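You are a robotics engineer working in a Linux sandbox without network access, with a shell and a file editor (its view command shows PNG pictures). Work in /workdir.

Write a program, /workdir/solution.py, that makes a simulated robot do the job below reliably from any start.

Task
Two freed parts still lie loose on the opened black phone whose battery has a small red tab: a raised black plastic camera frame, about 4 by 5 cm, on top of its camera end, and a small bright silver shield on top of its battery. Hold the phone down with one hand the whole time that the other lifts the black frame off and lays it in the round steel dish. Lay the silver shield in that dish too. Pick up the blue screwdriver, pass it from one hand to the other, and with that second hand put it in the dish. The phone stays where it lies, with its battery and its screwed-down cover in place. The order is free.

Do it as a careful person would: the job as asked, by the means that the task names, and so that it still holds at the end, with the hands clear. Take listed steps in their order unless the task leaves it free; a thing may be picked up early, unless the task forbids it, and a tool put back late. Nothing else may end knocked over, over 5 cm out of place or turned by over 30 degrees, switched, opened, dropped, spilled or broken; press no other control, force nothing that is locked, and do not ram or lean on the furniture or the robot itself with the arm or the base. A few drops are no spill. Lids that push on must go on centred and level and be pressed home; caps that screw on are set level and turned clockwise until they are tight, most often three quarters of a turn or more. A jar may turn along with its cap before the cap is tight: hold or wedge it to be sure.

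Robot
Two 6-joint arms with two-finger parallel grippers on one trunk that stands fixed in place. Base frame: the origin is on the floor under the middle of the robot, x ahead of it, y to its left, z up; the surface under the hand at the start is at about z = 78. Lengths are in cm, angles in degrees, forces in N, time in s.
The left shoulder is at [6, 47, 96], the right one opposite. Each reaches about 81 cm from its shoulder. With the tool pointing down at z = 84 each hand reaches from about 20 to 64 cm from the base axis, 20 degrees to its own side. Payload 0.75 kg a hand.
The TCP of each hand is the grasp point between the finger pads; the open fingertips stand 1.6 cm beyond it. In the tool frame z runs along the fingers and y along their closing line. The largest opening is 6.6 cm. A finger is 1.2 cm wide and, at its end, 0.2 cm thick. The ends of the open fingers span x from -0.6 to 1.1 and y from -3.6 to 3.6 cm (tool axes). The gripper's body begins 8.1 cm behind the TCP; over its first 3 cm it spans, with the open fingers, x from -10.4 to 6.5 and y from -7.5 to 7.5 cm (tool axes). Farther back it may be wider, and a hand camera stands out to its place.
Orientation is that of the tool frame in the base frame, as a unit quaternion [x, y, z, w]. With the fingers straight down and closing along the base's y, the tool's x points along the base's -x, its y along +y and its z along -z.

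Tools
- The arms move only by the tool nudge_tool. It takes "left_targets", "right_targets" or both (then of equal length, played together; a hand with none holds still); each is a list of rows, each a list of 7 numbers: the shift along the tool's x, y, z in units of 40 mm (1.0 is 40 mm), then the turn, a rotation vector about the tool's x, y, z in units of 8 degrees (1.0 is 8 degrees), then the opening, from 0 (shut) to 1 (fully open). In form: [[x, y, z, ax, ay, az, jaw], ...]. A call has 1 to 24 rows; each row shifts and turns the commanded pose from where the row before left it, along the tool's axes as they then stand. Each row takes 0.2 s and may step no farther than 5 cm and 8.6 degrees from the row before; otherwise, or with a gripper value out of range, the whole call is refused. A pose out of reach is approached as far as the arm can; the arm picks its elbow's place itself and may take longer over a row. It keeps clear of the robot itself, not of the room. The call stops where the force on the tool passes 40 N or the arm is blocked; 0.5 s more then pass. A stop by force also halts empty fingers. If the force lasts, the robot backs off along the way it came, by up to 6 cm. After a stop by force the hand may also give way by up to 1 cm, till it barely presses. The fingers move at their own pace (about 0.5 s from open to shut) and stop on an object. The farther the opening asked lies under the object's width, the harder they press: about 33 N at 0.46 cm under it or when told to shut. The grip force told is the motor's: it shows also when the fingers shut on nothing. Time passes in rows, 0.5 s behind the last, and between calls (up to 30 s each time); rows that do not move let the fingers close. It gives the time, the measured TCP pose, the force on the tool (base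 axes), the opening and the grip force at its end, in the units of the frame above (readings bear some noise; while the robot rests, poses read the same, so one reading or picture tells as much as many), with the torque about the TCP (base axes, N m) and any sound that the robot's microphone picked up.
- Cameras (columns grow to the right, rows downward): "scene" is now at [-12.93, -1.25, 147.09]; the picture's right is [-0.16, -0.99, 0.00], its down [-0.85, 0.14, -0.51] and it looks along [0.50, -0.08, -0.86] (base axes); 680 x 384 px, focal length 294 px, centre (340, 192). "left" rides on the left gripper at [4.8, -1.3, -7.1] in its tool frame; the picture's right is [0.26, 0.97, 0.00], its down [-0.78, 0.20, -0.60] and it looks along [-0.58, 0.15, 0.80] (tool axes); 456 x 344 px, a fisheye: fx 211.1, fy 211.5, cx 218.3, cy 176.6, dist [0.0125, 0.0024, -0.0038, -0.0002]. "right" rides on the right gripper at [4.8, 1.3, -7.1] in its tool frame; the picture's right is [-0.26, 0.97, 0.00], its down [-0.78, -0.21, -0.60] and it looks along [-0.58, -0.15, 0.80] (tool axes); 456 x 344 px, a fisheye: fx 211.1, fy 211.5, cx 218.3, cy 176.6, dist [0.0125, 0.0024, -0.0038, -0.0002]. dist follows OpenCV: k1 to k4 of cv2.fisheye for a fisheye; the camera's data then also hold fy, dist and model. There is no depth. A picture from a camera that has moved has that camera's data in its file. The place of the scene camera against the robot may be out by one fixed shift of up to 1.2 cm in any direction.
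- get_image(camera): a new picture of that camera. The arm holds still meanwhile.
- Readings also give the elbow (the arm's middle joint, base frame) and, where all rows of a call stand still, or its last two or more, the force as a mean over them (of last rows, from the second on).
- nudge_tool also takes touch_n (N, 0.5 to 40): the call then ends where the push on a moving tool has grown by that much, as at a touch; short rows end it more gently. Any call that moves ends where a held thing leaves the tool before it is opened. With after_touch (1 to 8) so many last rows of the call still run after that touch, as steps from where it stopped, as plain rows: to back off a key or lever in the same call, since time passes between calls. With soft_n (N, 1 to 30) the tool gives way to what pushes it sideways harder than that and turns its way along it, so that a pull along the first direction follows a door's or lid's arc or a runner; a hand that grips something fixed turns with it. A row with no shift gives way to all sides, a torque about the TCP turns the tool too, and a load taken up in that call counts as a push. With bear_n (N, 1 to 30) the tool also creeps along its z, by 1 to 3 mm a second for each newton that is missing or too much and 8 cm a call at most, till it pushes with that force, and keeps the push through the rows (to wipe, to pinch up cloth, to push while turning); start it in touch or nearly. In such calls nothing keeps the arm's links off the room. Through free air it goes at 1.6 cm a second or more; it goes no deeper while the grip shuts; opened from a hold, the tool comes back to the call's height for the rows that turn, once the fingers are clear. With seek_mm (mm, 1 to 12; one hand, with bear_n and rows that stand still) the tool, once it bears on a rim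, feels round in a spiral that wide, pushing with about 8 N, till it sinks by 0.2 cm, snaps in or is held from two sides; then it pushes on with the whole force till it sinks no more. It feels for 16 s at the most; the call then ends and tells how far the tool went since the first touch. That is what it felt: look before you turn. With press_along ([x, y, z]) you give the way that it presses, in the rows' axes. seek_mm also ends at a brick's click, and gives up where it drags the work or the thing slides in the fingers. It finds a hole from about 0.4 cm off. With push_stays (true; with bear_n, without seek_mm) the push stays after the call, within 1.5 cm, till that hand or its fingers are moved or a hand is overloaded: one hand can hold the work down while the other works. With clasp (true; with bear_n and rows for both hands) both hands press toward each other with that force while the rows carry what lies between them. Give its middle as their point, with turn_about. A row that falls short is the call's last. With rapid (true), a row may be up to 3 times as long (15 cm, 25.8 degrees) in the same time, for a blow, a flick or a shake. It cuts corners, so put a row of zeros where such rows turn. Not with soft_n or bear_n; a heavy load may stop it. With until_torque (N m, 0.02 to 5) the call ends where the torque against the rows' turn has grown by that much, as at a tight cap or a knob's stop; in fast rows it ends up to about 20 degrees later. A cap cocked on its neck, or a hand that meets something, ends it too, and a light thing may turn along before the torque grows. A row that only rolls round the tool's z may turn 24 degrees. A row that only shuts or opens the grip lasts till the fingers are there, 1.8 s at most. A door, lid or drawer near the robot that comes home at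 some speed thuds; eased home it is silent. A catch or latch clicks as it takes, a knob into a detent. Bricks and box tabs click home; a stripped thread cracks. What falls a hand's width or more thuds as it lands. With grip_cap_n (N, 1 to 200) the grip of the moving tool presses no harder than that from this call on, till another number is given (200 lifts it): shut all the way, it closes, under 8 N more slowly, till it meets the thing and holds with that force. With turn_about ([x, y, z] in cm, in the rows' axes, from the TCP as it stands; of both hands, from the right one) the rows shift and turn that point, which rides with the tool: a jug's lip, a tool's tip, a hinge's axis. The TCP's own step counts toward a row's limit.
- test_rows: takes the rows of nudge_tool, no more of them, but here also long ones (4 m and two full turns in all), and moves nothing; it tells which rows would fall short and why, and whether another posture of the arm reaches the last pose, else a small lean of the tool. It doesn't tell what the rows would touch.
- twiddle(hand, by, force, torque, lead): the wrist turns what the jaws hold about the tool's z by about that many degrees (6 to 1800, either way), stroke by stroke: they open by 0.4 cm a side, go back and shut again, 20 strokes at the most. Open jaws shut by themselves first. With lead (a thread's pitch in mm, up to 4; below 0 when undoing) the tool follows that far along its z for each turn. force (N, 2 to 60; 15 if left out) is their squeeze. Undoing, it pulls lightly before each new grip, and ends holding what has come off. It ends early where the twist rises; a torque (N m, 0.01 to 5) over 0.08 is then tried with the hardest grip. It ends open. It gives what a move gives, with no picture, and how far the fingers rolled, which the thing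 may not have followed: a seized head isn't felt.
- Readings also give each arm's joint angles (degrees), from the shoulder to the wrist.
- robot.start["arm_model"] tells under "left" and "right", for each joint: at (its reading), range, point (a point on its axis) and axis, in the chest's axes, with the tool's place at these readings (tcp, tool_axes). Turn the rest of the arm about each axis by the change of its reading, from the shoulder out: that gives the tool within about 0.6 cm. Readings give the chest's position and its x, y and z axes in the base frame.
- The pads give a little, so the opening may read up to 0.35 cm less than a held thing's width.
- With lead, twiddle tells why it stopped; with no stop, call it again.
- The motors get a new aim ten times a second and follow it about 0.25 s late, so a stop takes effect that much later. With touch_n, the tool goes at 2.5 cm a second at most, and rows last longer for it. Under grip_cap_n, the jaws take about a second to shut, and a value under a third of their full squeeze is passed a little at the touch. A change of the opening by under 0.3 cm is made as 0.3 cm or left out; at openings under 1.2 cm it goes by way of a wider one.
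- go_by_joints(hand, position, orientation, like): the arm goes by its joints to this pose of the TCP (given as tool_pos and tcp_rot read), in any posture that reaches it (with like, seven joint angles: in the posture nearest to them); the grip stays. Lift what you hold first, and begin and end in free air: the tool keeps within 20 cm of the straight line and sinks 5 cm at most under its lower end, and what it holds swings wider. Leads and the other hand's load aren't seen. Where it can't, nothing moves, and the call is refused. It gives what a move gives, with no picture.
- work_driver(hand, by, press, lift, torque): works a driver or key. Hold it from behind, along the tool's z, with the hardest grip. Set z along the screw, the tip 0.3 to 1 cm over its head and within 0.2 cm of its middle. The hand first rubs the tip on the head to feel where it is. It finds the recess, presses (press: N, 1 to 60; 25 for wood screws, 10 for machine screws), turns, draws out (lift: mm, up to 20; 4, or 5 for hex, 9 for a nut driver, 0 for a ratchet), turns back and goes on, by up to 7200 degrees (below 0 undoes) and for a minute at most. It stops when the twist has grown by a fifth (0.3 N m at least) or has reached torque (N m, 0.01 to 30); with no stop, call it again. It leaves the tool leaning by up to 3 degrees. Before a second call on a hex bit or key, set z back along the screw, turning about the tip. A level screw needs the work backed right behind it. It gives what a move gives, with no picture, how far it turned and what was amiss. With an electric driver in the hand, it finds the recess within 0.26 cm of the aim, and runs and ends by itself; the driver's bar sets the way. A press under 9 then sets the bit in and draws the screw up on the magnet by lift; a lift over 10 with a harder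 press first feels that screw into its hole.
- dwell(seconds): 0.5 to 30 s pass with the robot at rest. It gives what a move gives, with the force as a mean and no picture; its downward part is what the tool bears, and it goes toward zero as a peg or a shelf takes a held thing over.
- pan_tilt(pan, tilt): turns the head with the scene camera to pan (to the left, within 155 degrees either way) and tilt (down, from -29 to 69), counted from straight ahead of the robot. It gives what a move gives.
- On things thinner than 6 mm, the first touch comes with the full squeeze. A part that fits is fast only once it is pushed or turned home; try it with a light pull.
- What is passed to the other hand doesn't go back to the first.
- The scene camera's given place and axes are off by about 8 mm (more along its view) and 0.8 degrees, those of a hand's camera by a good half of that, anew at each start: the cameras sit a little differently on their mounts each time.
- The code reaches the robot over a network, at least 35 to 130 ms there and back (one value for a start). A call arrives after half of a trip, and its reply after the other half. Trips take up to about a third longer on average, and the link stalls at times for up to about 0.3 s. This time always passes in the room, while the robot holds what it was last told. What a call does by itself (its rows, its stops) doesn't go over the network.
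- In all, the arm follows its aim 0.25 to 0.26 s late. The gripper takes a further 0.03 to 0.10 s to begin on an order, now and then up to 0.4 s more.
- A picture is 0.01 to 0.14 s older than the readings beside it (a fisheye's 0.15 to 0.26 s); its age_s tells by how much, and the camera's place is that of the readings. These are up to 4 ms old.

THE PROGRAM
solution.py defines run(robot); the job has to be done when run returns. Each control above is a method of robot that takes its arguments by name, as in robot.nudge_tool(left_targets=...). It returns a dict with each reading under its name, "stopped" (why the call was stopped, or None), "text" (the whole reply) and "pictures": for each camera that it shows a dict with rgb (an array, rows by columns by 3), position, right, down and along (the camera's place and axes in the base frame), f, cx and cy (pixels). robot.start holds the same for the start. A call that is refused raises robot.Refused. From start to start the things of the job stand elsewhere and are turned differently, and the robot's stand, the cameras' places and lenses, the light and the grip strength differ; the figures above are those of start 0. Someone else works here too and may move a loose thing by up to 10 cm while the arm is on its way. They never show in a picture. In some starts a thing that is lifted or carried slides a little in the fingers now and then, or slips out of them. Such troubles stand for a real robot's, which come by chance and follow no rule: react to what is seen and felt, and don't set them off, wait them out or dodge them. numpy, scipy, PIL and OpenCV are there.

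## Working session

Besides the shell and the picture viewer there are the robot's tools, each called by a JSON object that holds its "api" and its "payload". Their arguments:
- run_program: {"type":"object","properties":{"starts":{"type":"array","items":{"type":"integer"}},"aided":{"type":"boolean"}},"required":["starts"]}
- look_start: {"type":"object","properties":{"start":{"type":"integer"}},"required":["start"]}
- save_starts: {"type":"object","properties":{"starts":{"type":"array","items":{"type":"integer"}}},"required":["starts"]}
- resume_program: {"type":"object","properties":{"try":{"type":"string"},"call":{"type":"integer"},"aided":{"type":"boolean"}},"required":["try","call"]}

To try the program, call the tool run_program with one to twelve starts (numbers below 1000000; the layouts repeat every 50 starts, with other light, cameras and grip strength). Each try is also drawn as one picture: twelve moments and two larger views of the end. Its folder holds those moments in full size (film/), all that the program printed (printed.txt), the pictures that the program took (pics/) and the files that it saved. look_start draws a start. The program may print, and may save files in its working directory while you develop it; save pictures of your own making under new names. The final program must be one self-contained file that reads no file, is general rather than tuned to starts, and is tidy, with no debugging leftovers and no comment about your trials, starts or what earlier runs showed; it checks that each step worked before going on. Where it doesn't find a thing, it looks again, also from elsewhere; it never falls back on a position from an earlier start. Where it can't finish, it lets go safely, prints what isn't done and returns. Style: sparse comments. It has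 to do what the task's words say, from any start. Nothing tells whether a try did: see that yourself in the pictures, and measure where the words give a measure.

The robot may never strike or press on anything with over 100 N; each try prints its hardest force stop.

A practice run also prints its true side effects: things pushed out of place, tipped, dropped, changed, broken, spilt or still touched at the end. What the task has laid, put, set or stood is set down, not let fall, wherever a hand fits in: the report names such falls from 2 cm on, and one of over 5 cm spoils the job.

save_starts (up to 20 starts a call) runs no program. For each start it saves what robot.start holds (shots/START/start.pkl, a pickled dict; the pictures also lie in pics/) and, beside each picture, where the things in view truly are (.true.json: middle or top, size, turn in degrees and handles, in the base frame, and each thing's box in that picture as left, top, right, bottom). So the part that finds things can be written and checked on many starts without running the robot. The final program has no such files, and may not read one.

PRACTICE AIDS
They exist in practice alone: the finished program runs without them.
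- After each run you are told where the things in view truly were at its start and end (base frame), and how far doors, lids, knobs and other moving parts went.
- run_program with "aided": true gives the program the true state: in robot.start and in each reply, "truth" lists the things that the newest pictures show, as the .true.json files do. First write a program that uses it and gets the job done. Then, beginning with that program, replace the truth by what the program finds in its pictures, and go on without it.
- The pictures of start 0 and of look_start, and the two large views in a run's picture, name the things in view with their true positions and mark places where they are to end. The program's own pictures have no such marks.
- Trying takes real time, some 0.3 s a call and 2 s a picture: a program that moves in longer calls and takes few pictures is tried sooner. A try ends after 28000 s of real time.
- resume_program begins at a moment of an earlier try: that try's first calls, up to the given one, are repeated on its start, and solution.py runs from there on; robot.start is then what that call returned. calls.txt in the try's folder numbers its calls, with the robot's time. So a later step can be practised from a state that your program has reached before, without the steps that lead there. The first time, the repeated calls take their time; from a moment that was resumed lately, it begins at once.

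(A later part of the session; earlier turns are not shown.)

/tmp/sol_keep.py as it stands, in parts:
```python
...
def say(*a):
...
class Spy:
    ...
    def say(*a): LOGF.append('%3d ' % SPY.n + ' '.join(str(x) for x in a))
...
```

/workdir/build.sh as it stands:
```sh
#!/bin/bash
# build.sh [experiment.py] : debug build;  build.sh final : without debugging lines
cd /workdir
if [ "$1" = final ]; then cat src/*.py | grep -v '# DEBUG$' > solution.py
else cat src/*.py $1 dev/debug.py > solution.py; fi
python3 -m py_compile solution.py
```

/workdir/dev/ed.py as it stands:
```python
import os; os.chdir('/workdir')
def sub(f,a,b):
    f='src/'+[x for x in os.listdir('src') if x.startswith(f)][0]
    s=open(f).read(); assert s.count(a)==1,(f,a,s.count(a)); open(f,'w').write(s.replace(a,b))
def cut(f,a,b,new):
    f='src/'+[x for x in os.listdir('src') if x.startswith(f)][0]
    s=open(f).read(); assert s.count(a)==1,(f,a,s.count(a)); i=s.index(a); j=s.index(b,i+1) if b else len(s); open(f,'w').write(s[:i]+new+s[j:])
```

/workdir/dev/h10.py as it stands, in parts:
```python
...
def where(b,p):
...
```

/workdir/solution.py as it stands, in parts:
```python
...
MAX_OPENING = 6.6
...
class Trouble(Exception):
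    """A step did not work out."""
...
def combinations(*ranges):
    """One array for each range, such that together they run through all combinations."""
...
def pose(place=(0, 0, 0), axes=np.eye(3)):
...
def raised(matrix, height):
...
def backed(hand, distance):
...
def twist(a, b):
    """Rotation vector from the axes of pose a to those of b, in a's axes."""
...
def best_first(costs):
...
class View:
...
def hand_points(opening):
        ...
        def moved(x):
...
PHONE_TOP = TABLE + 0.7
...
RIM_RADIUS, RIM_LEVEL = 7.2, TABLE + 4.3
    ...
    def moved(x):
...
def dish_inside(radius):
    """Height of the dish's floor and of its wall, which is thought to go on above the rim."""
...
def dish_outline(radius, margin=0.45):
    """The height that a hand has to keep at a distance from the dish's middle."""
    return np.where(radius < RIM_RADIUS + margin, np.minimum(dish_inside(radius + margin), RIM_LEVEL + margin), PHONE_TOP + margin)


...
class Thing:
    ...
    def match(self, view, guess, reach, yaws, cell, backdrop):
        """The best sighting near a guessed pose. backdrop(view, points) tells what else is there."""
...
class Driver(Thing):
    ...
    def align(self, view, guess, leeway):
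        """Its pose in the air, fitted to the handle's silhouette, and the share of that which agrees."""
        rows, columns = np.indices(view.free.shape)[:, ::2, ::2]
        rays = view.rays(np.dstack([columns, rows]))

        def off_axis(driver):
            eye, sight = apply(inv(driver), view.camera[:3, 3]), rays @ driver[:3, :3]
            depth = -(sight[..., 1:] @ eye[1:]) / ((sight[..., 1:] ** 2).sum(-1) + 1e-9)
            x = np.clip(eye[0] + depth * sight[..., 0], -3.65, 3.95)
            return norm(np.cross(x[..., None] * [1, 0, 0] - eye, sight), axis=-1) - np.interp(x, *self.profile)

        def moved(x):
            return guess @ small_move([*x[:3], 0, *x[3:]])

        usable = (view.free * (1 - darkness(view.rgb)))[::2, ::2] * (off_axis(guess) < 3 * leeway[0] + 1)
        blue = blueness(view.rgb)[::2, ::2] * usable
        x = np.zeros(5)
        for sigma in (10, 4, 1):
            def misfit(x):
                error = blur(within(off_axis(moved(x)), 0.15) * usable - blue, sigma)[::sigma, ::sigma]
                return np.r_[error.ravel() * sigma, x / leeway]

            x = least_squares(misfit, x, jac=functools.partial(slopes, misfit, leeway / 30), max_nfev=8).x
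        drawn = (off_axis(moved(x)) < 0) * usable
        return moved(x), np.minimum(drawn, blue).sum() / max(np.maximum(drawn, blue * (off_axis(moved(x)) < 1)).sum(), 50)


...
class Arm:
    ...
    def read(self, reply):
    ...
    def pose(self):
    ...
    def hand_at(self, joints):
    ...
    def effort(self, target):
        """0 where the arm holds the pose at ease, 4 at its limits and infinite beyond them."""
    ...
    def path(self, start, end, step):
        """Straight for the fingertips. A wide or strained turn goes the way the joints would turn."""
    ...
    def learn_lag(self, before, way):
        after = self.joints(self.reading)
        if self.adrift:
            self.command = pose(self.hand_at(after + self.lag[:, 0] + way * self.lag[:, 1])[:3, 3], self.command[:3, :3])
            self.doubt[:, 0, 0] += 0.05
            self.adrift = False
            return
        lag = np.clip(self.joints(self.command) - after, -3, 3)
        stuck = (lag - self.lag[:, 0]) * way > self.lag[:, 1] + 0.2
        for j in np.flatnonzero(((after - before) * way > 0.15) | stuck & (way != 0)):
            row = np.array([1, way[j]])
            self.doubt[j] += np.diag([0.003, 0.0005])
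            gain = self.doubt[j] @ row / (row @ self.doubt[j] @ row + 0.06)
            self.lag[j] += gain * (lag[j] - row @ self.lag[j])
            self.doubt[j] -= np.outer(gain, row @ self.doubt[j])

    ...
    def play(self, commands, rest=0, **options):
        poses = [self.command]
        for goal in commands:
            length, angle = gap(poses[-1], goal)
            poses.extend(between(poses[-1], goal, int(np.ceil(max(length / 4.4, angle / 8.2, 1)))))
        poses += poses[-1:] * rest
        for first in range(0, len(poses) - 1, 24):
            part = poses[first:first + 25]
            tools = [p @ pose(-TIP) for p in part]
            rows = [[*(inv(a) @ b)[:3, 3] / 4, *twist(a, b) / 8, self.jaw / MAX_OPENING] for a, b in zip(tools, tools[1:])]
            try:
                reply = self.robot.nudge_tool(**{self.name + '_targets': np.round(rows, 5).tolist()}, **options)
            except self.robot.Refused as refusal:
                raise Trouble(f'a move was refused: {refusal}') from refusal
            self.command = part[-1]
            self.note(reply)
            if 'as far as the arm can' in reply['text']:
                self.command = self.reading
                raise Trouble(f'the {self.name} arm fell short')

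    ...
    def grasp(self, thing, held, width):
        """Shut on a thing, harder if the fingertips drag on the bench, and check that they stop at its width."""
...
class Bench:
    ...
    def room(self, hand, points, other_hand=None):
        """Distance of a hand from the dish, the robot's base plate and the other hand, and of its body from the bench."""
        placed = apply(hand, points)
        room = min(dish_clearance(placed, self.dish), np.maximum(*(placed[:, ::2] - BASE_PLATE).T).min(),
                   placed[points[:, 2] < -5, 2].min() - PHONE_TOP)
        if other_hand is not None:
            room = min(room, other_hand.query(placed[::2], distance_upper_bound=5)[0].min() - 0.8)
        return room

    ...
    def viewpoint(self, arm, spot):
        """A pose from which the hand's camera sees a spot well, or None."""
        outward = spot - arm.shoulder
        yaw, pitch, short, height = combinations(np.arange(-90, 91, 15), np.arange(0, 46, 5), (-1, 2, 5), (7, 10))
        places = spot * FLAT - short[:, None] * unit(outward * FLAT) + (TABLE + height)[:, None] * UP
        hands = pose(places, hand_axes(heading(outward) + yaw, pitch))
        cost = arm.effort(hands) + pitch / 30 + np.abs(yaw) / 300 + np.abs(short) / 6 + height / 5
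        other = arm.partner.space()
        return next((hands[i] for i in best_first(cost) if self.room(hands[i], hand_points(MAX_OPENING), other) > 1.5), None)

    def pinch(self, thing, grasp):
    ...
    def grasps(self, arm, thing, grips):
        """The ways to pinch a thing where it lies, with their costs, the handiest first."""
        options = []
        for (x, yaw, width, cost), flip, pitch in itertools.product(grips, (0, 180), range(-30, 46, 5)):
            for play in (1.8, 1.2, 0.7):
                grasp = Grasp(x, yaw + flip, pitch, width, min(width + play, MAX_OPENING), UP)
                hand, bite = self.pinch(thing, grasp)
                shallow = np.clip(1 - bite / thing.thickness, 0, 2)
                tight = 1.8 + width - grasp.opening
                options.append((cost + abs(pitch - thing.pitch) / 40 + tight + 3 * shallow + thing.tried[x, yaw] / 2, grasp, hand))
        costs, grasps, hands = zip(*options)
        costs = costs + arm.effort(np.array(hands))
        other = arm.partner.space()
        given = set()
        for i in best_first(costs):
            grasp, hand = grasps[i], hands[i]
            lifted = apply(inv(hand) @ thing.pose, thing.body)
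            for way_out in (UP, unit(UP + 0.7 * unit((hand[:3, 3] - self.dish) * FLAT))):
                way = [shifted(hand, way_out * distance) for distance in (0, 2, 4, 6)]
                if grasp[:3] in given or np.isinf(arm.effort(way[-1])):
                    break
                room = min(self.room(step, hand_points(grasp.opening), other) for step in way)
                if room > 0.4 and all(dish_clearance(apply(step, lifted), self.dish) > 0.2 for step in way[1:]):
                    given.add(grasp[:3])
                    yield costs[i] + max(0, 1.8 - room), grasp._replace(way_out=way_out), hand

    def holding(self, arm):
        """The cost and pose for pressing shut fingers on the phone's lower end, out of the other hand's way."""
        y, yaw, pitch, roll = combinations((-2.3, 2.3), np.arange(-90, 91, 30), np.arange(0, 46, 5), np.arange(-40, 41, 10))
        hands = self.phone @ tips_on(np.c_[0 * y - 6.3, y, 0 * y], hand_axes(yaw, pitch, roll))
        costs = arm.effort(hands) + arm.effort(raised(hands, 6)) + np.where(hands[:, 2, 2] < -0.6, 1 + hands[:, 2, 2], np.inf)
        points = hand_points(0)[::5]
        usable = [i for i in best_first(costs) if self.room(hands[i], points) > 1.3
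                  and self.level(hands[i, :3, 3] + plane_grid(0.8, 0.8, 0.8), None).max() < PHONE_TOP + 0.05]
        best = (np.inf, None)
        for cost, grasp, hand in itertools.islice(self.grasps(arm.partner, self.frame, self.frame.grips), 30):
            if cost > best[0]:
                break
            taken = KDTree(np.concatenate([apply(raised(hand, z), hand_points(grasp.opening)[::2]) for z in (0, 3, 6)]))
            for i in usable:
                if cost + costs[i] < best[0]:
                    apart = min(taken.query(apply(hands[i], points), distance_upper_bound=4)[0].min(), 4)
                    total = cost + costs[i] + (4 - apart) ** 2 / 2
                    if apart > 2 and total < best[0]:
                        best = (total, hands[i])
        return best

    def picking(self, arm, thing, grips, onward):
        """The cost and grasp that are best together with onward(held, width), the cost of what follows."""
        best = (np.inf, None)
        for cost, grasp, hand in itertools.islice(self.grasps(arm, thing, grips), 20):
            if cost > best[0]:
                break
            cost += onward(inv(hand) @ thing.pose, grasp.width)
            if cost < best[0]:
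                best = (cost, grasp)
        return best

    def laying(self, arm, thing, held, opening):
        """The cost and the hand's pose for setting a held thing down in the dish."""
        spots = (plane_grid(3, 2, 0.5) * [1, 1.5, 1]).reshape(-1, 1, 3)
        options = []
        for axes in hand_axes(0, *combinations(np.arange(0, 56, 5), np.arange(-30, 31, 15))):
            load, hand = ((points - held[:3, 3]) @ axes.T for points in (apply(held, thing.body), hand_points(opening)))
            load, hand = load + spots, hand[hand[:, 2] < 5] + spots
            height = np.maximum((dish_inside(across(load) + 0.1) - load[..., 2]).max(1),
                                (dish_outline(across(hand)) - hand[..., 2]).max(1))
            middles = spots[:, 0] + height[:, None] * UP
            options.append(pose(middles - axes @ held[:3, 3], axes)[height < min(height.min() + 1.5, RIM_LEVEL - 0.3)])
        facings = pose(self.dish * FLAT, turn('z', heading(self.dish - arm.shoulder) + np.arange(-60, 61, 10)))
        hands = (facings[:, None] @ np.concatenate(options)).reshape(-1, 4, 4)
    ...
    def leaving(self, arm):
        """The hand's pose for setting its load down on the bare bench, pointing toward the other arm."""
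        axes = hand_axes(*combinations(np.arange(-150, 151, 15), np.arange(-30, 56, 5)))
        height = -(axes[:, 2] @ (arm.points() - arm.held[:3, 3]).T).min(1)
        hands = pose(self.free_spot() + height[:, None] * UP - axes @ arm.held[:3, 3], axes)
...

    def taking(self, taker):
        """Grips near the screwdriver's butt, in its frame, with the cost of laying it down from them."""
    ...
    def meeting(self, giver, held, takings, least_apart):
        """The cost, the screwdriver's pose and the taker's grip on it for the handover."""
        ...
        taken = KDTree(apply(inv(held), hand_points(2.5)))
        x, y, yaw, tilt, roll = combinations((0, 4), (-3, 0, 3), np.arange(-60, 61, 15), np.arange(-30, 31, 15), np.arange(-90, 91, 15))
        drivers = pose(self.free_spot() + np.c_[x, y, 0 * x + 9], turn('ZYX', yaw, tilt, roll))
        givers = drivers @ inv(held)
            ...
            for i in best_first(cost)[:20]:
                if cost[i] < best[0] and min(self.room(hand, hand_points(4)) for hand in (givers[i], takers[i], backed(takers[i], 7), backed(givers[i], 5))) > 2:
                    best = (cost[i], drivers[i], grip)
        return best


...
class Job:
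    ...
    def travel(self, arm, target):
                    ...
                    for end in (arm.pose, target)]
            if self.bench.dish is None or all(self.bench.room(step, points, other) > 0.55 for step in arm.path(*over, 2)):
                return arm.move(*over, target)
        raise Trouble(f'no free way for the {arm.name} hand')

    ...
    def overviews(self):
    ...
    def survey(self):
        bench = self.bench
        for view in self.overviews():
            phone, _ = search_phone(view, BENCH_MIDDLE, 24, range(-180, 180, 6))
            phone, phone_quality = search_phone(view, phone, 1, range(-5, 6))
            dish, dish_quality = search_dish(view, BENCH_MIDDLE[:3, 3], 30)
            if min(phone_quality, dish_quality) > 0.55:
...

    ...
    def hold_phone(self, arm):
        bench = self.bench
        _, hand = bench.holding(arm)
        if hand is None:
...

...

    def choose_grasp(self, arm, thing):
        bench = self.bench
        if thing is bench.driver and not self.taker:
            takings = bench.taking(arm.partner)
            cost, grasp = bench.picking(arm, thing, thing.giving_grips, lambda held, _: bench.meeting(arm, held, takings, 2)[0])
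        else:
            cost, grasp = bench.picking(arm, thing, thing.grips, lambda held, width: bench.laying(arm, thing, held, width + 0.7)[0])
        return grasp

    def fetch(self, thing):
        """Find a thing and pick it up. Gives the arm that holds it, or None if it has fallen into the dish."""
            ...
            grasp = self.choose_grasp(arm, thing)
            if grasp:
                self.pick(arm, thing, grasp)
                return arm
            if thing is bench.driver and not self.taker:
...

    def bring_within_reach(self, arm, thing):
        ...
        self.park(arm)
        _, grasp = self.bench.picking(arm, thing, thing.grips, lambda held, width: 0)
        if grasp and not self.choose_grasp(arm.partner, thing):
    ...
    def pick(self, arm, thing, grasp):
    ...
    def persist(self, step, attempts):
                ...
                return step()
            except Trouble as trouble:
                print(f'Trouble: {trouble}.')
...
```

```bash
cd /workdir && python3 - <<'E'
exec(open('/workdir/dev/ed.py').read())
sub('22',"""    return np.where(radius < RIM_RADIUS + margin, np.minimum(dish_inside(radius + margin), RIM_LEVEL + margin), PHONE_TOP + margin)
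""","""    over_dish = np.minimum(dish_inside(radius + margin), RIM_LEVEL + margin)
    return np.where(radius < RIM_RADIUS + margin, over_dish, PHONE_TOP + margin)
""")
sub('24',"""        return moved(x), np.minimum(drawn, blue).sum() / max(np.maximum(drawn, blue * (off_axis(moved(x)) < 1)).sum(), 50)
""","""        either = np.maximum(drawn, blue * (off_axis(moved(x)) < 1))
        return moved(x), np.minimum(drawn, blue).sum() / max(either.sum(), 50)
""")
sub('30',"""            self.command = pose(self.hand_at(after + self.lag[:, 0] + way * self.lag[:, 1])[:3, 3], self.command[:3, :3])
""","""            likely = self.hand_at(after + self.lag[:, 0] + way * self.lag[:, 1])
            self.command = pose(likely[:3, 3], self.command[:3, :3])
""")
sub('30',"""            rows = [[*(inv(a) @ b)[:3, 3] / 4, *twist(a, b) / 8, self.jaw / MAX_OPENING] for a, b in zip(tools, tools[1:])]
            try:
                reply = self.robot.nudge_tool(**{self.name + '_targets': np.round(rows, 5).tolist()}, **options)
            except self.robot.Refused as refusal:
                raise Trouble(f'a move was refused: {refusal}') from refusal
""","""            rows = [[*(inv(a) @ b)[:3, 3] / 4, *twist(a, b) / 8, self.jaw / MAX_OPENING]
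                    for a, b in itertools.pairwise(tools)]
            reply = self.robot.nudge_tool(**{self.name + '_targets': np.round(rows, 5).tolist()}, **options)
""")
sub('35',"Distance of a hand from the dish, the robot's base plate and the other hand, and of its body from the bench.","A hand's distance from the dish, the base plate and the other hand, and its body's from the bench.")
sub('35',"""        return next((hands[i] for i in best_first(cost) if self.room(hands[i], hand_points(MAX_OPENING), other) > 1.5), None)
""","""        free = (hand for hand in hands[best_first(cost)] if self.room(hand, hand_points(MAX_OPENING), other) > 1.5)
        return next(free, None)
""")
sub('35',"""                options.append((cost + abs(pitch - thing.pitch) / 40 + tight + 3 * shallow + thing.tried[x, yaw] / 2, grasp, hand))
""","""                total = cost + abs(pitch - thing.pitch) / 40 + tight + 3 * shallow + thing.tried[x, yaw] / 2
                options.append((total, grasp, hand))
""")
sub('35',"""        y, yaw, pitch, roll = combinations((-2.3, 2.3), np.arange(-90, 91, 30), np.arange(0, 46, 5), np.arange(-40, 41, 10))
""","""        y, yaw, pitch, roll = combinations((-2.3, 2.3), range(-90, 91, 30), range(0, 46, 5), range(-40, 41, 10))
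""")
sub('35',"""        costs = arm.effort(hands) + arm.effort(raised(hands, 6)) + np.where(hands[:, 2, 2] < -0.6, 1 + hands[:, 2, 2], np.inf)
""","""        slant = 1 + hands[:, 2, 2]
        costs = arm.effort(hands) + arm.effort(raised(hands, 6)) + np.where(slant < 0.4, slant, np.inf)
""")
sub('35',"""        x, y, yaw, tilt, roll = combinations((0, 4), (-3, 0, 3), np.arange(-60, 61, 15), np.arange(-30, 31, 15), np.arange(-90, 91, 15))
""","""        x, y, yaw, tilt, roll = combinations((0, 4), (-3, 0, 3), *(range(-most, most + 1, 15) for most in (60, 30, 90)))
""")
sub('35',"""                if cost[i] < best[0] and min(self.room(hand, hand_points(4)) for hand in (givers[i], takers[i], backed(takers[i], 7), backed(givers[i], 5))) > 2:
""","""                hands = givers[i], takers[i], backed(givers[i], 5), backed(takers[i], 7)
                if cost[i] < best[0] and all(self.room(hand, hand_points(4)) > 2 for hand in hands):
""")
sub('35',"combinations(np.arange(-90, 91, 15), np.arange(0, 46, 5), (-1, 2, 5), (7, 10))","combinations(range(-90, 91, 15), range(0, 46, 5), (-1, 2, 5), (7, 10))")
sub('35',"combinations(np.arange(0, 56, 5), np.arange(-30, 31, 15))","combinations(range(0, 56, 5), range(-30, 31, 15))")
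sub('35',"combinations(np.arange(-150, 151, 15), np.arange(-30, 56, 5))","combinations(range(-150, 151, 15), range(-30, 56, 5))")
sub('40',"""            if self.bench.dish is None or all(self.bench.room(step, points, other) > 0.55 for step in arm.path(*over, 2)):
""","""            way = arm.path(*over, 2)
            if self.bench.dish is None or all(self.bench.room(step, points, other) > 0.55 for step in way):
""")
sub('40',"""        bench = self.bench
        for view in self.overviews():
            score, found = bench.driver.match(view, bench.phone, 30, range(0, 180, 10), 0.25, functools.partial(bench.backdrop, bench.driver))
""","""        bench = self.bench
        backdrop = functools.partial(bench.backdrop, bench.driver)
        for view in self.overviews():
            score, found = bench.driver.match(view, bench.phone, 30, range(0, 180, 10), 0.25, backdrop)
""")
cut('40',"    def choose_grasp(self, arm, thing):","    def fetch(self, thing):",'''    def choose_grasp(self, arm, thing):
        bench = self.bench
        if thing is bench.driver and not self.taker:
            takings = bench.taking(arm.partner)
            return bench.picking(arm, thing, thing.giving_grips, lambda held, _: bench.meeting(arm, held, takings, 2))
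        return bench.picking(arm, thing, thing.grips, lambda held, width: bench.laying(arm, thing, held, width + 0.7))

''')
sub('40',"""            if grasp:
                self.pick(arm, thing, grasp)
                return arm""","""            say('grasp', arm.name, thing.name, grasp)  # DEBUG
            if grasp:
                self.pick(arm, thing, grasp)
                return arm""")
sub('35',"""    def picking(self, arm, thing, grips, onward):
        \"\"\"The cost and grasp that are best together with onward(held, width), the cost of what follows.\"\"\"""","""    def picking(self, arm, thing, grips, onward=None):
        \"\"\"The grasp that is best together with onward(held, width), the plan for what follows, or None.\"\"\"""")
sub('35',"""            cost += onward(inv(hand) @ thing.pose, grasp.width)
            if cost < best[0]:
                best = (cost, grasp)
        return best
""","""            if onward:
                cost += onward(inv(hand) @ thing.pose, grasp.width)[0]
            if cost < best[0]:
                best = (cost, grasp)
        return best[1]
""")
sub('40',"_, grasp = self.bench.picking(arm, thing, thing.grips, lambda held, width: 0)","grasp = self.bench.picking(arm, thing, thing.grips)")
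sub('35',"The cost and pose for pressing shut fingers","The pose for pressing shut fingers")
sub('35',"""                        best = (total, hands[i])
        return best
""","""                        best = (total, hands[i])
        return best[1]
""")
sub('40',"_, hand = bench.holding(arm)","hand = bench.holding(arm)")
sub('40',"except Trouble as trouble:","except (Trouble, self.robot.Refused, np.linalg.LinAlgError) as trouble:")
E
./build.sh final; awk 'length>120{print FNR": "$0}' solution.py; cat src/*.py | grep -c DEBUG; grep -n -i -E "debug|say\(|keep\(|verdict" solution.py; grep -n -A3 '^$' solution.py | head -0; python3 - <<'E'
s=open('/workdir/solution.py').read()
import re
print(len(re.findall(r'\n\n\n\n',s)), s.count('\n'))
E
```

```text
24
0 1548
```

{"api": "run_program", "payload": {"starts": [101,129], "aided": true}}

```text
start 101: the program ran to its end; ended at 251 s after 148 calls; force stops 0; side effects: none; picture: runs/054_start101/film.png
truly, at the start (base frame, cm): opened phone middle [41.0, 5.0, 78.4], turned -90.0 degrees; camera frame middle [45.9, 4.5, 78.9], turned -90.0 degrees; steel parts dish middle [62.0, 6.2, 80.1], turned -87.0 degrees; shield can middle [39.5, 5.0, 78.8], turned -90.0 degrees; blue screwdriver middle [52.6, -10.6, 78.5], turned -8.0 degrees; phone battery middle [40.1, 5.0, 78.5], turned -90.0 degrees; board cover middle [46.1, 5.0, 78.6], turned -90.0 degrees
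truly, at the end (base frame, cm): opened phone middle [41.2, 4.9, 78.4], turned -90.0 degrees; camera frame middle [60.9, 6.8, 78.6], turned -36.0 degrees; steel parts dish middle [61.7, 6.2, 80.1], turned -86.0 degrees; shield can middle [61.6, 5.9, 78.8], turned -121.0 degrees; blue screwdriver middle [61.7, 6.8, 79.3], turned 55.0 degrees; phone battery middle [40.3, 4.9, 78.5], turned -90.0 degrees; board cover middle [46.3, 4.9, 78.6], turned -90.0 degrees; phone screw middle [47.8, 1.8, 78.6], turned -90.0 degrees
truly, parts that move: charger switch turns from -9 (shut) to 9 (open) degrees: -9 at the start, -9 to -9 on the way, -9 at the end; phone power button slides from 0 (shut) to 1 (open) mm: -0 at the start, -0 to -0 on the way, -0 at the end
All three things lie in the dish.

start 129: the program ran to its end; ended at 246 s after 145 calls; force stops 0; side effects: none; picture: runs/054_start129/film.png
truly, at the start (base frame, cm): opened phone middle [36.0, 15.0, 78.4], turned -90.0 degrees; camera frame middle [40.9, 14.5, 78.9], turned -90.0 degrees; steel parts dish middle [60.9, 9.2, 80.1], turned -29.0 degrees; shield can middle [34.5, 15.0, 78.8], turned -90.0 degrees; blue screwdriver middle [24.1, 2.8, 78.5], turned 7.0 degrees; phone battery middle [35.1, 15.0, 78.5], turned -90.0 degrees; board cover middle [41.1, 15.0, 78.6], turned -90.0 degrees; small plastic cup middle [70.5, -6.0, 80.0], turned -90.0 degrees
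truly, at the end (base frame, cm): opened phone middle [36.1, 15.0, 78.4], turned -90.0 degrees; camera frame middle [59.2, 10.2, 78.6], turned 43.0 degrees; steel parts dish middle [60.5, 9.3, 80.1], turned -30.0 degrees; shield can middle [61.3, 9.7, 78.9], turned -105.0 degrees; blue screwdriver middle [59.9, 7.0, 79.3], turned -104.0 degrees; phone battery middle [35.2, 15.0, 78.5], turned -90.0 degrees; board cover middle [41.2, 15.0, 78.6], turned -90.0 degrees
truly, parts that move: charger switch turns from -9 (shut) to 9 (open) degrees: -9 at the start, -9 to -9 on the way, -9 at the end; heater knob turns from 0 (shut) to 120 (open) degrees: 0 at the start, 0 to 0 on the way, 0 at the end; phone power button slides from 0 (shut) to 1 (open) mm: -0 at the start, -0 to -0 on the way, -0 at the end
All three things lie in the dish.
```

{"api": "run_program", "payload": {"starts": [40,41,42,43,44,45,46,47,48,49]}}

```text
start 40: the program ran to its end; ended at 272 s after 163 calls; force stops 0; side effects: none; picture: runs/055_start40/film.png
truly, at the start (base frame, cm): opened phone middle [36.0, 0.0, 78.4], turned -90.0 degrees; camera frame middle [40.9, -0.5, 78.9], turned -90.0 degrees; steel parts dish middle [54.8, -4.4, 80.1], turned -178.0 degrees; shield can middle [34.5, 0.0, 78.8], turned -90.0 degrees; blue screwdriver middle [44.3, -24.0, 78.5], turned 33.0 degrees; phone battery middle [35.1, 0.0, 78.5], turned -90.0 degrees; board cover middle [41.1, 0.0, 78.6], turned -90.0 degrees; small plastic cup middle [70.5, -21.0, 80.0], turned -90.0 degrees
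truly, at the end (base frame, cm): opened phone middle [36.2, -0.3, 78.4], turned -89.0 degrees; camera frame middle [54.3, -5.0, 78.6], turned -119.0 degrees; steel parts dish middle [54.8, -4.4, 80.1], turned -177.0 degrees; shield can middle [58.3, -5.8, 78.7], turned -58.0 degrees; blue screwdriver middle [54.4, -4.2, 79.3], turned -47.0 degrees; phone battery middle [35.3, -0.3, 78.5], turned -89.0 degrees; phone screw middle [42.8, -3.3, 78.6], turned -89.0 degrees; board cover middle [41.3, -0.2, 78.6], turned -89.0 degrees
truly, parts that move: charger switch turns from -9 (shut) to 9 (open) degrees: -9 at the start, -9 to -9 on the way, -9 at the end; phone power button slides from 0 (shut) to 1 (open) mm: -0 at the start, -0 to -0 on the way, -0 at the end; heater knob turns from 0 (shut) to 120 (open) degrees: 0 at the start, 0 to 0 on the way, 0 at the end
All three things lie in the dish.

start 41: the program ran to its end; ended at 258 s after 144 calls; force stops 0; side effects: none; picture: runs/055_start41/film.png
truly, at the start (base frame, cm): opened phone middle [36.0, 10.0, 78.4], turned -90.0 degrees; camera frame middle [40.9, 9.5, 78.9], turned -90.0 degrees; steel parts dish middle [60.3, 3.6, 80.1], turned -159.0 degrees; shield can middle [34.5, 10.0, 78.8], turned -90.0 degrees; blue screwdriver middle [32.5, 1.2, 78.5], turned -101.0 degrees; board cover middle [41.1, 10.0, 78.6], turned -90.0 degrees; phone battery middle [35.1, 10.0, 78.5], turned -90.0 degrees; usb plug middle [71.1, 20.0, 79.1], turned -90.0 degrees; small plastic cup middle [70.5, -11.0, 80.0], turned -90.0 degrees; charger switch middle [74.8, 20.0, 82.0], turned to -9.0 degrees (shut -9.0, open 9.0)
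truly, at the end (base frame, cm): opened phone middle [36.3, 9.9, 78.4], turned -90.0 degrees; camera frame middle [59.3, 4.5, 78.6], turned -43.0 degrees; steel parts dish middle [59.8, 3.9, 80.1], turned -159.0 degrees; shield can middle [61.6, 4.5, 78.9], turned -124.0 degrees; blue screwdriver middle [59.9, 3.9, 79.3], turned 44.0 degrees; phone battery middle [35.4, 9.9, 78.5], turned -90.0 degrees; board cover middle [41.4, 9.9, 78.6], turned -90.0 degrees
truly, parts that move: charger switch turns from -9 (shut) to 9 (open) degrees: -9 at the start, -9 to -9 on the way, -9 at the end; heater knob turns from 0 (shut) to 120 (open) degrees: 0 at the start, 0 to 0 on the way, 0 at the end; phone power button slides from 0 (shut) to 1 (open) mm: -0 at the start, -0 to -0 on the way, -0 at the end
All three things lie in the dish.

start 42: the program ran to its end; ended at 395 s after 222 calls; force stops 0; side effects: none; picture: runs/055_start42/film.png
truly, at the start (base frame, cm): opened phone middle [36.0, 5.0, 78.4], turned -90.0 degrees; camera frame middle [40.9, 4.5, 78.9], turned -90.0 degrees; steel parts dish middle [56.3, -0.1, 80.1], turned 145.0 degrees; shield can middle [34.5, 5.0, 78.8], turned -90.0 degrees; blue screwdriver middle [35.5, -18.8, 78.5], turned -119.0 degrees; phone battery middle [35.1, 5.0, 78.5], turned -90.0 degrees; board cover middle [41.1, 5.0, 78.6], turned -90.0 degrees; usb plug middle [71.1, 15.0, 79.1], turned -90.0 degrees
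truly, at the end (base frame, cm): opened phone middle [36.1, 4.8, 78.4], turned -89.0 degrees; camera frame middle [54.3, 1.4, 78.6], turned -126.0 degrees; steel parts dish middle [56.0, 0.2, 80.1], turned 146.0 degrees; shield can middle [58.2, 2.4, 78.5], turned -123.0 degrees; blue screwdriver middle [57.3, 0.9, 79.4], turned 15.0 degrees; phone battery middle [35.2, 4.8, 78.5], turned -89.0 degrees; board cover middle [41.2, 4.9, 78.6], turned -89.0 degrees; phone screw middle [42.7, 1.8, 78.6], turned -89.0 degrees
truly, parts that move: charger switch turns from -9 (shut) to 9 (open) degrees: -9 at the start, -9 to -9 on the way, -9 at the end; heater knob turns from 0 (shut) to 120 (open) degrees: 0 at the start, 0 to 0 on the way, 0 at the end; phone power button slides from 0 (shut) to 1 (open) mm: -0 at the start, -0 to -0 on the way, -0 at the end
Trouble: the black frame slipped out of the left hand.
Trouble: the silver shield slipped out of the left hand.
Trouble: the blue screwdriver is no longer where it was.
Trouble: the blue screwdriver slipped out of the right hand.
All three things lie in the dish.

start 43: the program ran to its end; ended at 318 s after 191 calls; force stops 0; side effects: none; picture: runs/055_start43/film.png
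truly, at the start (base frame, cm): opened phone middle [41.0, 5.0, 78.4], turned -90.0 degrees; camera frame middle [45.9, 4.5, 78.9], turned -90.0 degrees; steel parts dish middle [60.8, -4.0, 80.1], turned -140.0 degrees; shield can middle [39.5, 5.0, 78.8], turned -90.0 degrees; blue screwdriver middle [36.7, -15.9, 78.5], turned 57.0 degrees; phone battery middle [40.1, 5.0, 78.5], turned -90.0 degrees; board cover middle [46.1, 5.0, 78.6], turned -90.0 degrees
truly, at the end (base frame, cm): opened phone middle [41.3, 4.8, 78.4], turned -90.0 degrees; camera frame middle [58.6, -1.8, 78.6], turned -135.0 degrees; steel parts dish middle [60.7, -3.9, 80.1], turned -140.0 degrees; shield can middle [58.6, -6.3, 78.5], turned -132.0 degrees; blue screwdriver middle [60.6, -4.3, 79.3], turned -132.0 degrees; phone battery middle [40.4, 4.8, 78.5], turned -90.0 degrees; board cover middle [46.4, 4.8, 78.6], turned -90.0 degrees
truly, parts that move: charger switch turns from -9 (shut) to 9 (open) degrees: -9 at the start, -9 to -9 on the way, -9 at the end; heater knob turns from 0 (shut) to 120 (open) degrees: 0 at the start, 0 to 0 on the way, 0 at the end; phone power button slides from 0 (shut) to 1 (open) mm: -0 at the start, -0 to -0 on the way, -0 at the end
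Trouble: the silver shield slipped out of the left hand.
Trouble: the silver shield slipped out of the right hand.
The silver shield has ended up in the dish.
All three things lie in the dish.

start 44: the program ran to its end; ended at 282 s after 156 calls; force stops 0; side effects: none; picture: runs/055_start44/film.png
truly, at the start (base frame, cm): opened phone middle [36.0, 5.0, 78.4], turned -90.0 degrees; camera frame middle [40.9, 4.5, 78.9], turned -90.0 degrees; steel parts dish middle [57.0, 0.9, 80.1], turned 43.0 degrees; shield can middle [34.5, 5.0, 78.8], turned -90.0 degrees; blue screwdriver middle [24.2, -16.8, 78.5], turned 6.0 degrees; phone battery middle [35.1, 5.0, 78.5], turned -90.0 degrees; board cover middle [41.1, 5.0, 78.6], turned -90.0 degrees; usb plug middle [71.1, 15.0, 79.1], turned -90.0 degrees; charger switch middle [74.8, 15.0, 82.0], turned to -9.0 degrees (shut -9.0, open 9.0)
truly, at the end (base frame, cm): opened phone middle [36.2, 4.9, 78.4], turned -90.0 degrees; camera frame middle [56.1, 1.7, 78.6], turned -52.0 degrees; steel parts dish middle [56.8, 0.9, 80.1], turned 44.0 degrees; shield can middle [56.1, 1.9, 78.9], turned 10.0 degrees; blue screwdriver middle [56.4, 1.4, 79.5], turned -168.0 degrees; phone battery middle [35.3, 4.9, 78.5], turned -90.0 degrees; board cover middle [41.3, 4.9, 78.6], turned -90.0 degrees
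truly, parts that move: charger switch turns from -9 (shut) to 9 (open) degrees: -9 at the start, -9 to -9 on the way, -9 at the end; heater knob turns from 0 (shut) to 120 (open) degrees: 0 at the start, 0 to 0 on the way, 0 at the end; phone power button slides from 0 (shut) to 1 (open) mm: -0 at the start, -0 to -0 on the way, -0 at the end
Trouble: the silver shield slipped out of the left hand.
The silver shield has ended up in the dish.
All three things lie in the dish.

start 45: the program ran to its end; ended at 288 s after 167 calls; force stops 0; side effects: none; picture: runs/055_start45/film.png
truly, at the start (base frame, cm): opened phone middle [36.0, 0.0, 78.4], turned -90.0 degrees; camera frame middle [40.9, -0.5, 78.9], turned -90.0 degrees; steel parts dish middle [55.8, -4.8, 80.1], turned 168.0 degrees; shield can middle [34.5, 0.0, 78.8], turned -90.0 degrees; blue screwdriver middle [23.7, -18.6, 78.5], turned -1.0 degrees; phone battery middle [35.1, 0.0, 78.5], turned -90.0 degrees; board cover middle [41.1, 0.0, 78.6], turned -90.0 degrees
truly, at the end (base frame, cm): opened phone middle [36.1, -0.1, 78.4], turned -90.0 degrees; camera frame middle [55.5, -5.3, 78.6], turned -120.0 degrees; steel parts dish middle [55.8, -4.8, 80.1], turned 168.0 degrees; shield can middle [53.6, -7.4, 78.7], turned -129.0 degrees; blue screwdriver middle [55.9, -4.1, 79.3], turned 48.0 degrees; phone battery middle [35.2, -0.1, 78.5], turned -90.0 degrees; board cover middle [41.2, -0.1, 78.6], turned -90.0 degrees
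truly, parts that move: phone power button slides from 0 (shut) to 1 (open) mm: -0 at the start, -0 to -0 on the way, -0 at the end; heater knob turns from 0 (shut) to 120 (open) degrees: 0 at the start, 0 to 0 on the way, 0 at the end; charger switch turns from -9 (shut) to 9 (open) degrees: -9 at the start, -9 to -9 on the way, -9 at the end
Trouble: the silver shield slipped out of the right hand.
All three things lie in the dish.

start 46: the program ran to its end; ended at 238 s after 144 calls; force stops 0; side effects: none; picture: runs/055_start46/film.png
truly, at the start (base frame, cm): opened phone middle [36.0, 15.0, 78.4], turned -90.0 degrees; camera frame middle [40.9, 14.5, 78.9], turned -90.0 degrees; steel parts dish middle [59.6, 9.5, 80.1], turned 112.0 degrees; shield can middle [34.5, 15.0, 78.8], turned -90.0 degrees; blue screwdriver middle [31.8, -4.9, 78.5], turned -154.0 degrees; phone battery middle [35.1, 15.0, 78.5], turned -90.0 degrees; board cover middle [41.1, 15.0, 78.6], turned -90.0 degrees; small plastic cup middle [70.5, -6.0, 80.0], turned -90.0 degrees
truly, at the end (base frame, cm): opened phone middle [36.1, 15.0, 78.4], turned -91.0 degrees; camera frame middle [54.6, 13.0, 78.6], turned 5.0 degrees; steel parts dish middle [54.6, 12.7, 80.1], turned 112.0 degrees; blue screwdriver middle [53.4, 10.7, 79.3], turned 64.0 degrees; phone screw middle [39.7, 18.0, 78.6], turned -91.0 degrees; phone battery middle [35.2, 15.0, 78.5], turned -91.0 degrees; phone screw middle [41.3, 18.0, 78.6], turned -91.0 degrees; board cover middle [41.2, 14.9, 78.6], turned -91.0 degrees; phone power button middle [37.3, 11.3, 78.4], slid to -0.0 (shut 0.0, open 0.1); phone screw middle [39.7, 11.8, 78.6], turned -91.0 degrees
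truly, parts that move: charger switch turns from -9 (shut) to 9 (open) degrees: -9 at the start, -9 to -9 on the way, -9 at the end; heater knob turns from 0 (shut) to 120 (open) degrees: 0 at the start, 0 to 0 on the way, 0 at the end; phone power button slides from 0 (shut) to 1 (open) mm: -0 at the start, -0 to -0 on the way, -0 at the end
All three things lie in the dish.

start 47: the program ran to its end; ended at 250 s after 143 calls; force stops 0; side effects: none; picture: runs/055_start47/film.png
truly, at the start (base frame, cm): opened phone middle [36.0, 10.0, 78.4], turned -90.0 degrees; camera frame middle [40.9, 9.5, 78.9], turned -90.0 degrees; steel parts dish middle [59.9, 7.0, 80.1], turned -136.0 degrees; shield can middle [34.5, 10.0, 78.8], turned -90.0 degrees; blue screwdriver middle [34.4, -7.6, 78.5], turned 87.0 degrees; phone battery middle [35.1, 10.0, 78.5], turned -90.0 degrees; board cover middle [41.1, 10.0, 78.6], turned -90.0 degrees; small plastic cup middle [70.5, -11.0, 80.0], turned -90.0 degrees
truly, at the end (base frame, cm): opened phone middle [36.0, 9.7, 78.4], turned -90.0 degrees; camera frame middle [59.7, 7.0, 78.6], turned -47.0 degrees; steel parts dish middle [59.6, 7.2, 80.1], turned -135.0 degrees; shield can middle [56.9, 9.2, 78.7], turned -126.0 degrees; blue screwdriver middle [59.1, 6.1, 79.3], turned 84.0 degrees; phone battery middle [35.1, 9.7, 78.5], turned -90.0 degrees; board cover middle [41.1, 9.7, 78.6], turned -90.0 degrees
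truly, parts that move: charger switch turns from -9 (shut) to 9 (open) degrees: -9 at the start, -9 to -9 on the way, -9 at the end; heater knob turns from 0 (shut) to 120 (open) degrees: 0 at the start, 0 to 0 on the way, 0 at the end; phone power button slides from 0 (shut) to 1 (open) mm: -0 at the start, -0 to -0 on the way, -0 at the end
All three things lie in the dish.

start 48: the program ran to its end; ended at 439 s after 265 calls; force stops 0; side effects: blue screwdriver was let fall 2 cm into its place; picture: runs/055_start48/film.png
truly, at the start (base frame, cm): opened phone middle [36.0, 5.0, 78.4], turned -90.0 degrees; camera frame middle [40.9, 4.5, 78.9], turned -90.0 degrees; steel parts dish middle [53.0, -6.6, 80.1], turned 177.0 degrees; shield can middle [34.5, 5.0, 78.8], turned -90.0 degrees; blue screwdriver middle [36.4, -11.8, 78.5], turned -142.0 degrees; phone battery middle [35.1, 5.0, 78.5], turned -90.0 degrees; board cover middle [41.1, 5.0, 78.6], turned -90.0 degrees; small plastic cup middle [70.5, -16.0, 80.0], turned -90.0 degrees; usb plug middle [71.1, 15.0, 79.1], turned -90.0 degrees
truly, at the end (base frame, cm): opened phone middle [36.3, 4.9, 78.4], turned -89.0 degrees; camera frame middle [60.0, -7.5, 78.6], turned -134.0 degrees; steel parts dish middle [59.2, -8.6, 80.1], turned 176.0 degrees; shield can middle [57.0, -10.0, 78.5], turned -54.0 degrees; blue screwdriver middle [59.6, -9.0, 79.3], turned 40.0 degrees; phone battery middle [35.4, 4.9, 78.5], turned -89.0 degrees; board cover middle [41.4, 5.0, 78.6], turned -89.0 degrees
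truly, parts that move: charger switch turns from -9 (shut) to 9 (open) degrees: -9 at the start, -9 to -9 on the way, -9 at the end; phone power button slides from 0 (shut) to 1 (open) mm: -0 at the start, -0 to -0 on the way, -0 at the end; heater knob turns from 0 (shut) to 120 (open) degrees: 0 at the start, 0 to 0 on the way, 0 at the end
Trouble: the silver shield slipped out of the right hand.
Trouble: the silver shield slipped out of the right hand.
Trouble: the silver shield slipped out of the right hand.
Trouble: the silver shield slipped out of the right hand.
Trouble: the silver shield slipped out of the right hand.
The silver shield has ended up in the dish.
Trouble: the blue screwdriver slipped out of the right hand.
All three things lie in the dish.

start 49: the program ran to its end; ended at 246 s after 145 calls; force stops 0; side effects: none; picture: runs/055_start49/film.png
truly, at the start (base frame, cm): opened phone middle [36.0, 0.0, 78.4], turned -90.0 degrees; camera frame middle [40.9, -0.5, 78.9], turned -90.0 degrees; steel parts dish middle [55.7, -6.7, 80.1], turned -78.0 degrees; shield can middle [34.5, 0.0, 78.8], turned -90.0 degrees; blue screwdriver middle [27.0, -16.5, 78.5], turned -103.0 degrees; phone battery middle [35.1, 0.0, 78.5], turned -90.0 degrees; board cover middle [41.1, 0.0, 78.6], turned -90.0 degrees; usb plug middle [71.1, 10.0, 79.1], turned -90.0 degrees
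truly, at the end (base frame, cm): opened phone middle [36.1, 0.1, 78.4], turned -90.0 degrees; camera frame middle [53.8, -1.8, 78.6], turned -127.0 degrees; steel parts dish middle [54.5, -1.1, 80.1], turned -75.0 degrees; shield can middle [55.9, -2.0, 78.9], turned -68.0 degrees; blue screwdriver middle [54.5, -1.1, 79.4], turned 138.0 degrees; phone screw middle [39.7, -3.0, 78.6], turned -90.0 degrees; phone battery middle [35.2, 0.1, 78.5], turned -90.0 degrees; phone screw middle [42.7, -3.0, 78.6], turned -90.0 degrees; board cover middle [41.2, 0.1, 78.6], turned -90.0 degrees
truly, parts that move: charger switch turns from -9 (shut) to 9 (open) degrees: -9 at the start, -9 to -9 on the way, -9 at the end; phone power button slides from 0 (shut) to 1 (open) mm: -0 at the start, -0 to -0 on the way, -0 at the end
All three things lie in the dish.
```

```bash
cd /workdir; ls runs/055_start46; ls runs/055_start46/pics | tail -20; cat runs/055_start46/printed.txt; ls runs/055_start46/film
```

```text
calls.txt
film
film.png
pics
printed.txt
solution.py
120_right.json
120_right.png
123_right.json
123_right.png
138_left.json
138_left.png
142_left.json
142_left.png
145_left.json
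145_left.png
148_left.json
148_left.png
158_left.json
158_left.png
161_left.json
161_left.png
164_left.json
164_left.png
171_left.json
171_left.png
All three things lie in the dish.
00_0s.png
01_13s.png
02_33s.png
03_44s.png
04_63s.png
05_81s.png
06_108s.png
07_129s.png
08_148s.png
09_173s.png
10_210s.png
11_238s.png
```

View /workdir/runs/055_start46/film.png

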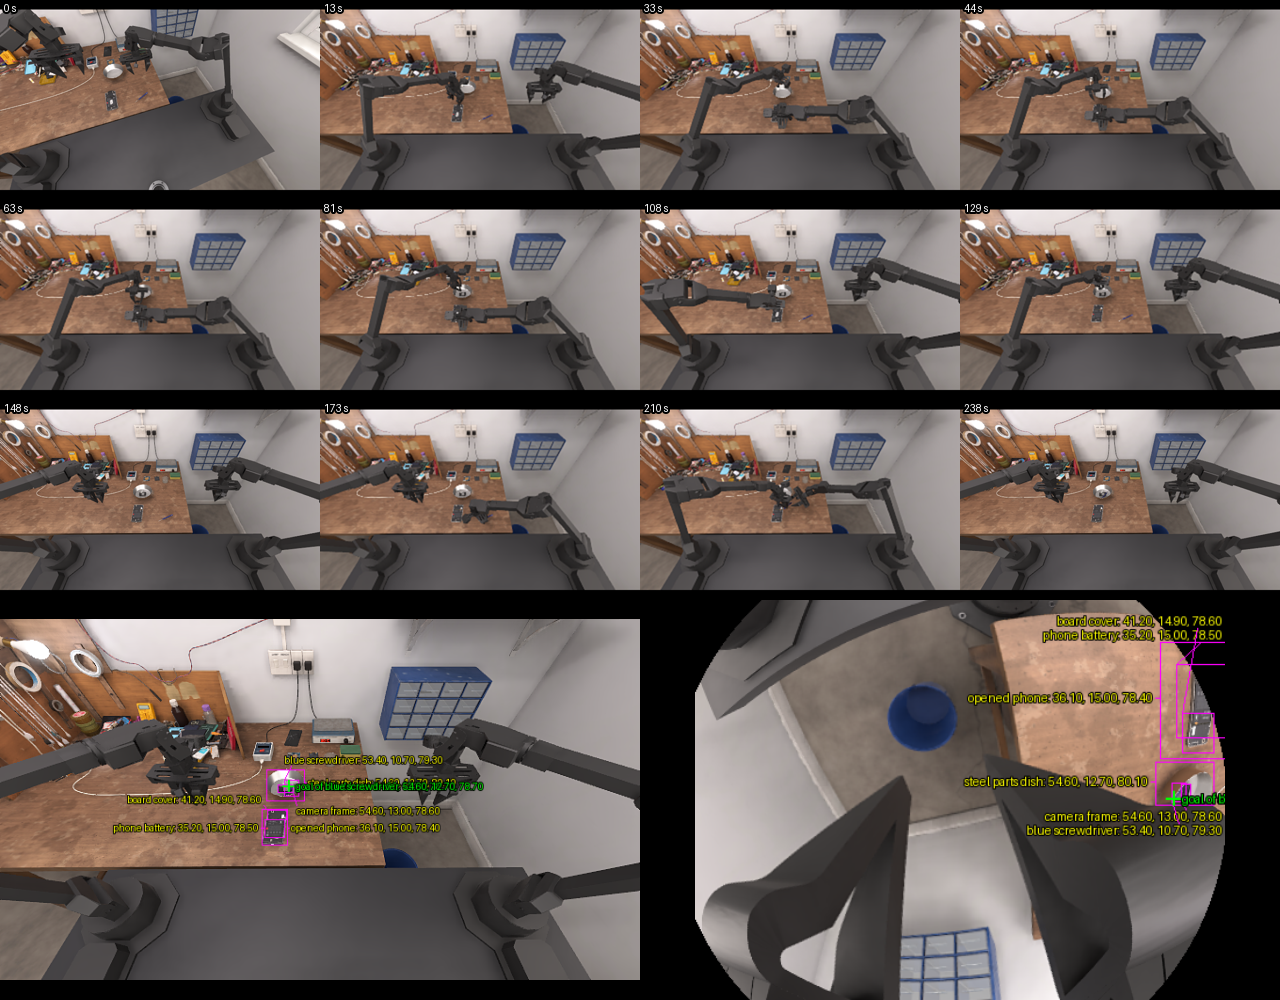

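```bash
cd /workdir; ls runs/055_start46/pics | grep png | tr '\n' ' '; echo; tail -30 runs/055_start46/calls.txt | cut -c1-160; python3 -c "
from PIL import Image
import glob
fs=sorted(glob.glob('runs/055_start46/pics/*_left.png'))[-9:]
W=Image.new('RGB',(456*3,344*3))
from PIL import ImageDraw
for i,f in enumerate(fs):
    im=Image.open(f).convert('RGB'); ImageDraw.Draw(im).text((5,5),f.split('/')[-1],fill=(255,255,0)); W.paste(im,((i%3)*456,(i//3)*344))
W.save('/tmp/m46.png')
"
```

```text
000_left.png 000_right.png 000_scene.png 005_scene.png 010_left.png 014_left.png 019_right.png 022_right.png 034_left.png 038_left.png 041_left.png 053_left.png 056_left.png 064_left.png 073_left.png 077_left.png 080_left.png 084_left.png 095_left.png 098_left.png 105_left.png 109_scene.png 113_right.png 117_right.png 120_right.png 123_right.png 138_left.png 142_left.png 145_left.png 148_left.png 158_left.png 161_left.png 164_left.png 171_left.png 
115 197.3 s nudge_tool
116 198.3 s dwell
117 198.4 s get_image
118 200.3 s nudge_tool
119 201.3 s dwell
120 201.4 s get_image
121 203.1 s nudge_tool
122 204.1 s dwell
123 204.2 s get_image
124 205.6 s nudge_tool
125 207.2 s nudge_tool
126 208.5 s nudge_tool
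127 210.1 s nudge_tool
128 212.4 s nudge_tool
129 216.8 s nudge_tool
130 219.7 s nudge_tool
131 220.8 s dwell
132 220.8 s get_image
133 221.9 s dwell
134 221.9 s get_image
135 224.3 s nudge_tool
136 225.3 s dwell
137 225.3 s get_image
138 226.7 s nudge_tool
139 228.7 s nudge_tool
140 230.7 s nudge_tool
141 233.2 s nudge_tool
142 234.2 s dwell
143 234.3 s get_image
144 238.4 s nudge_tool
```

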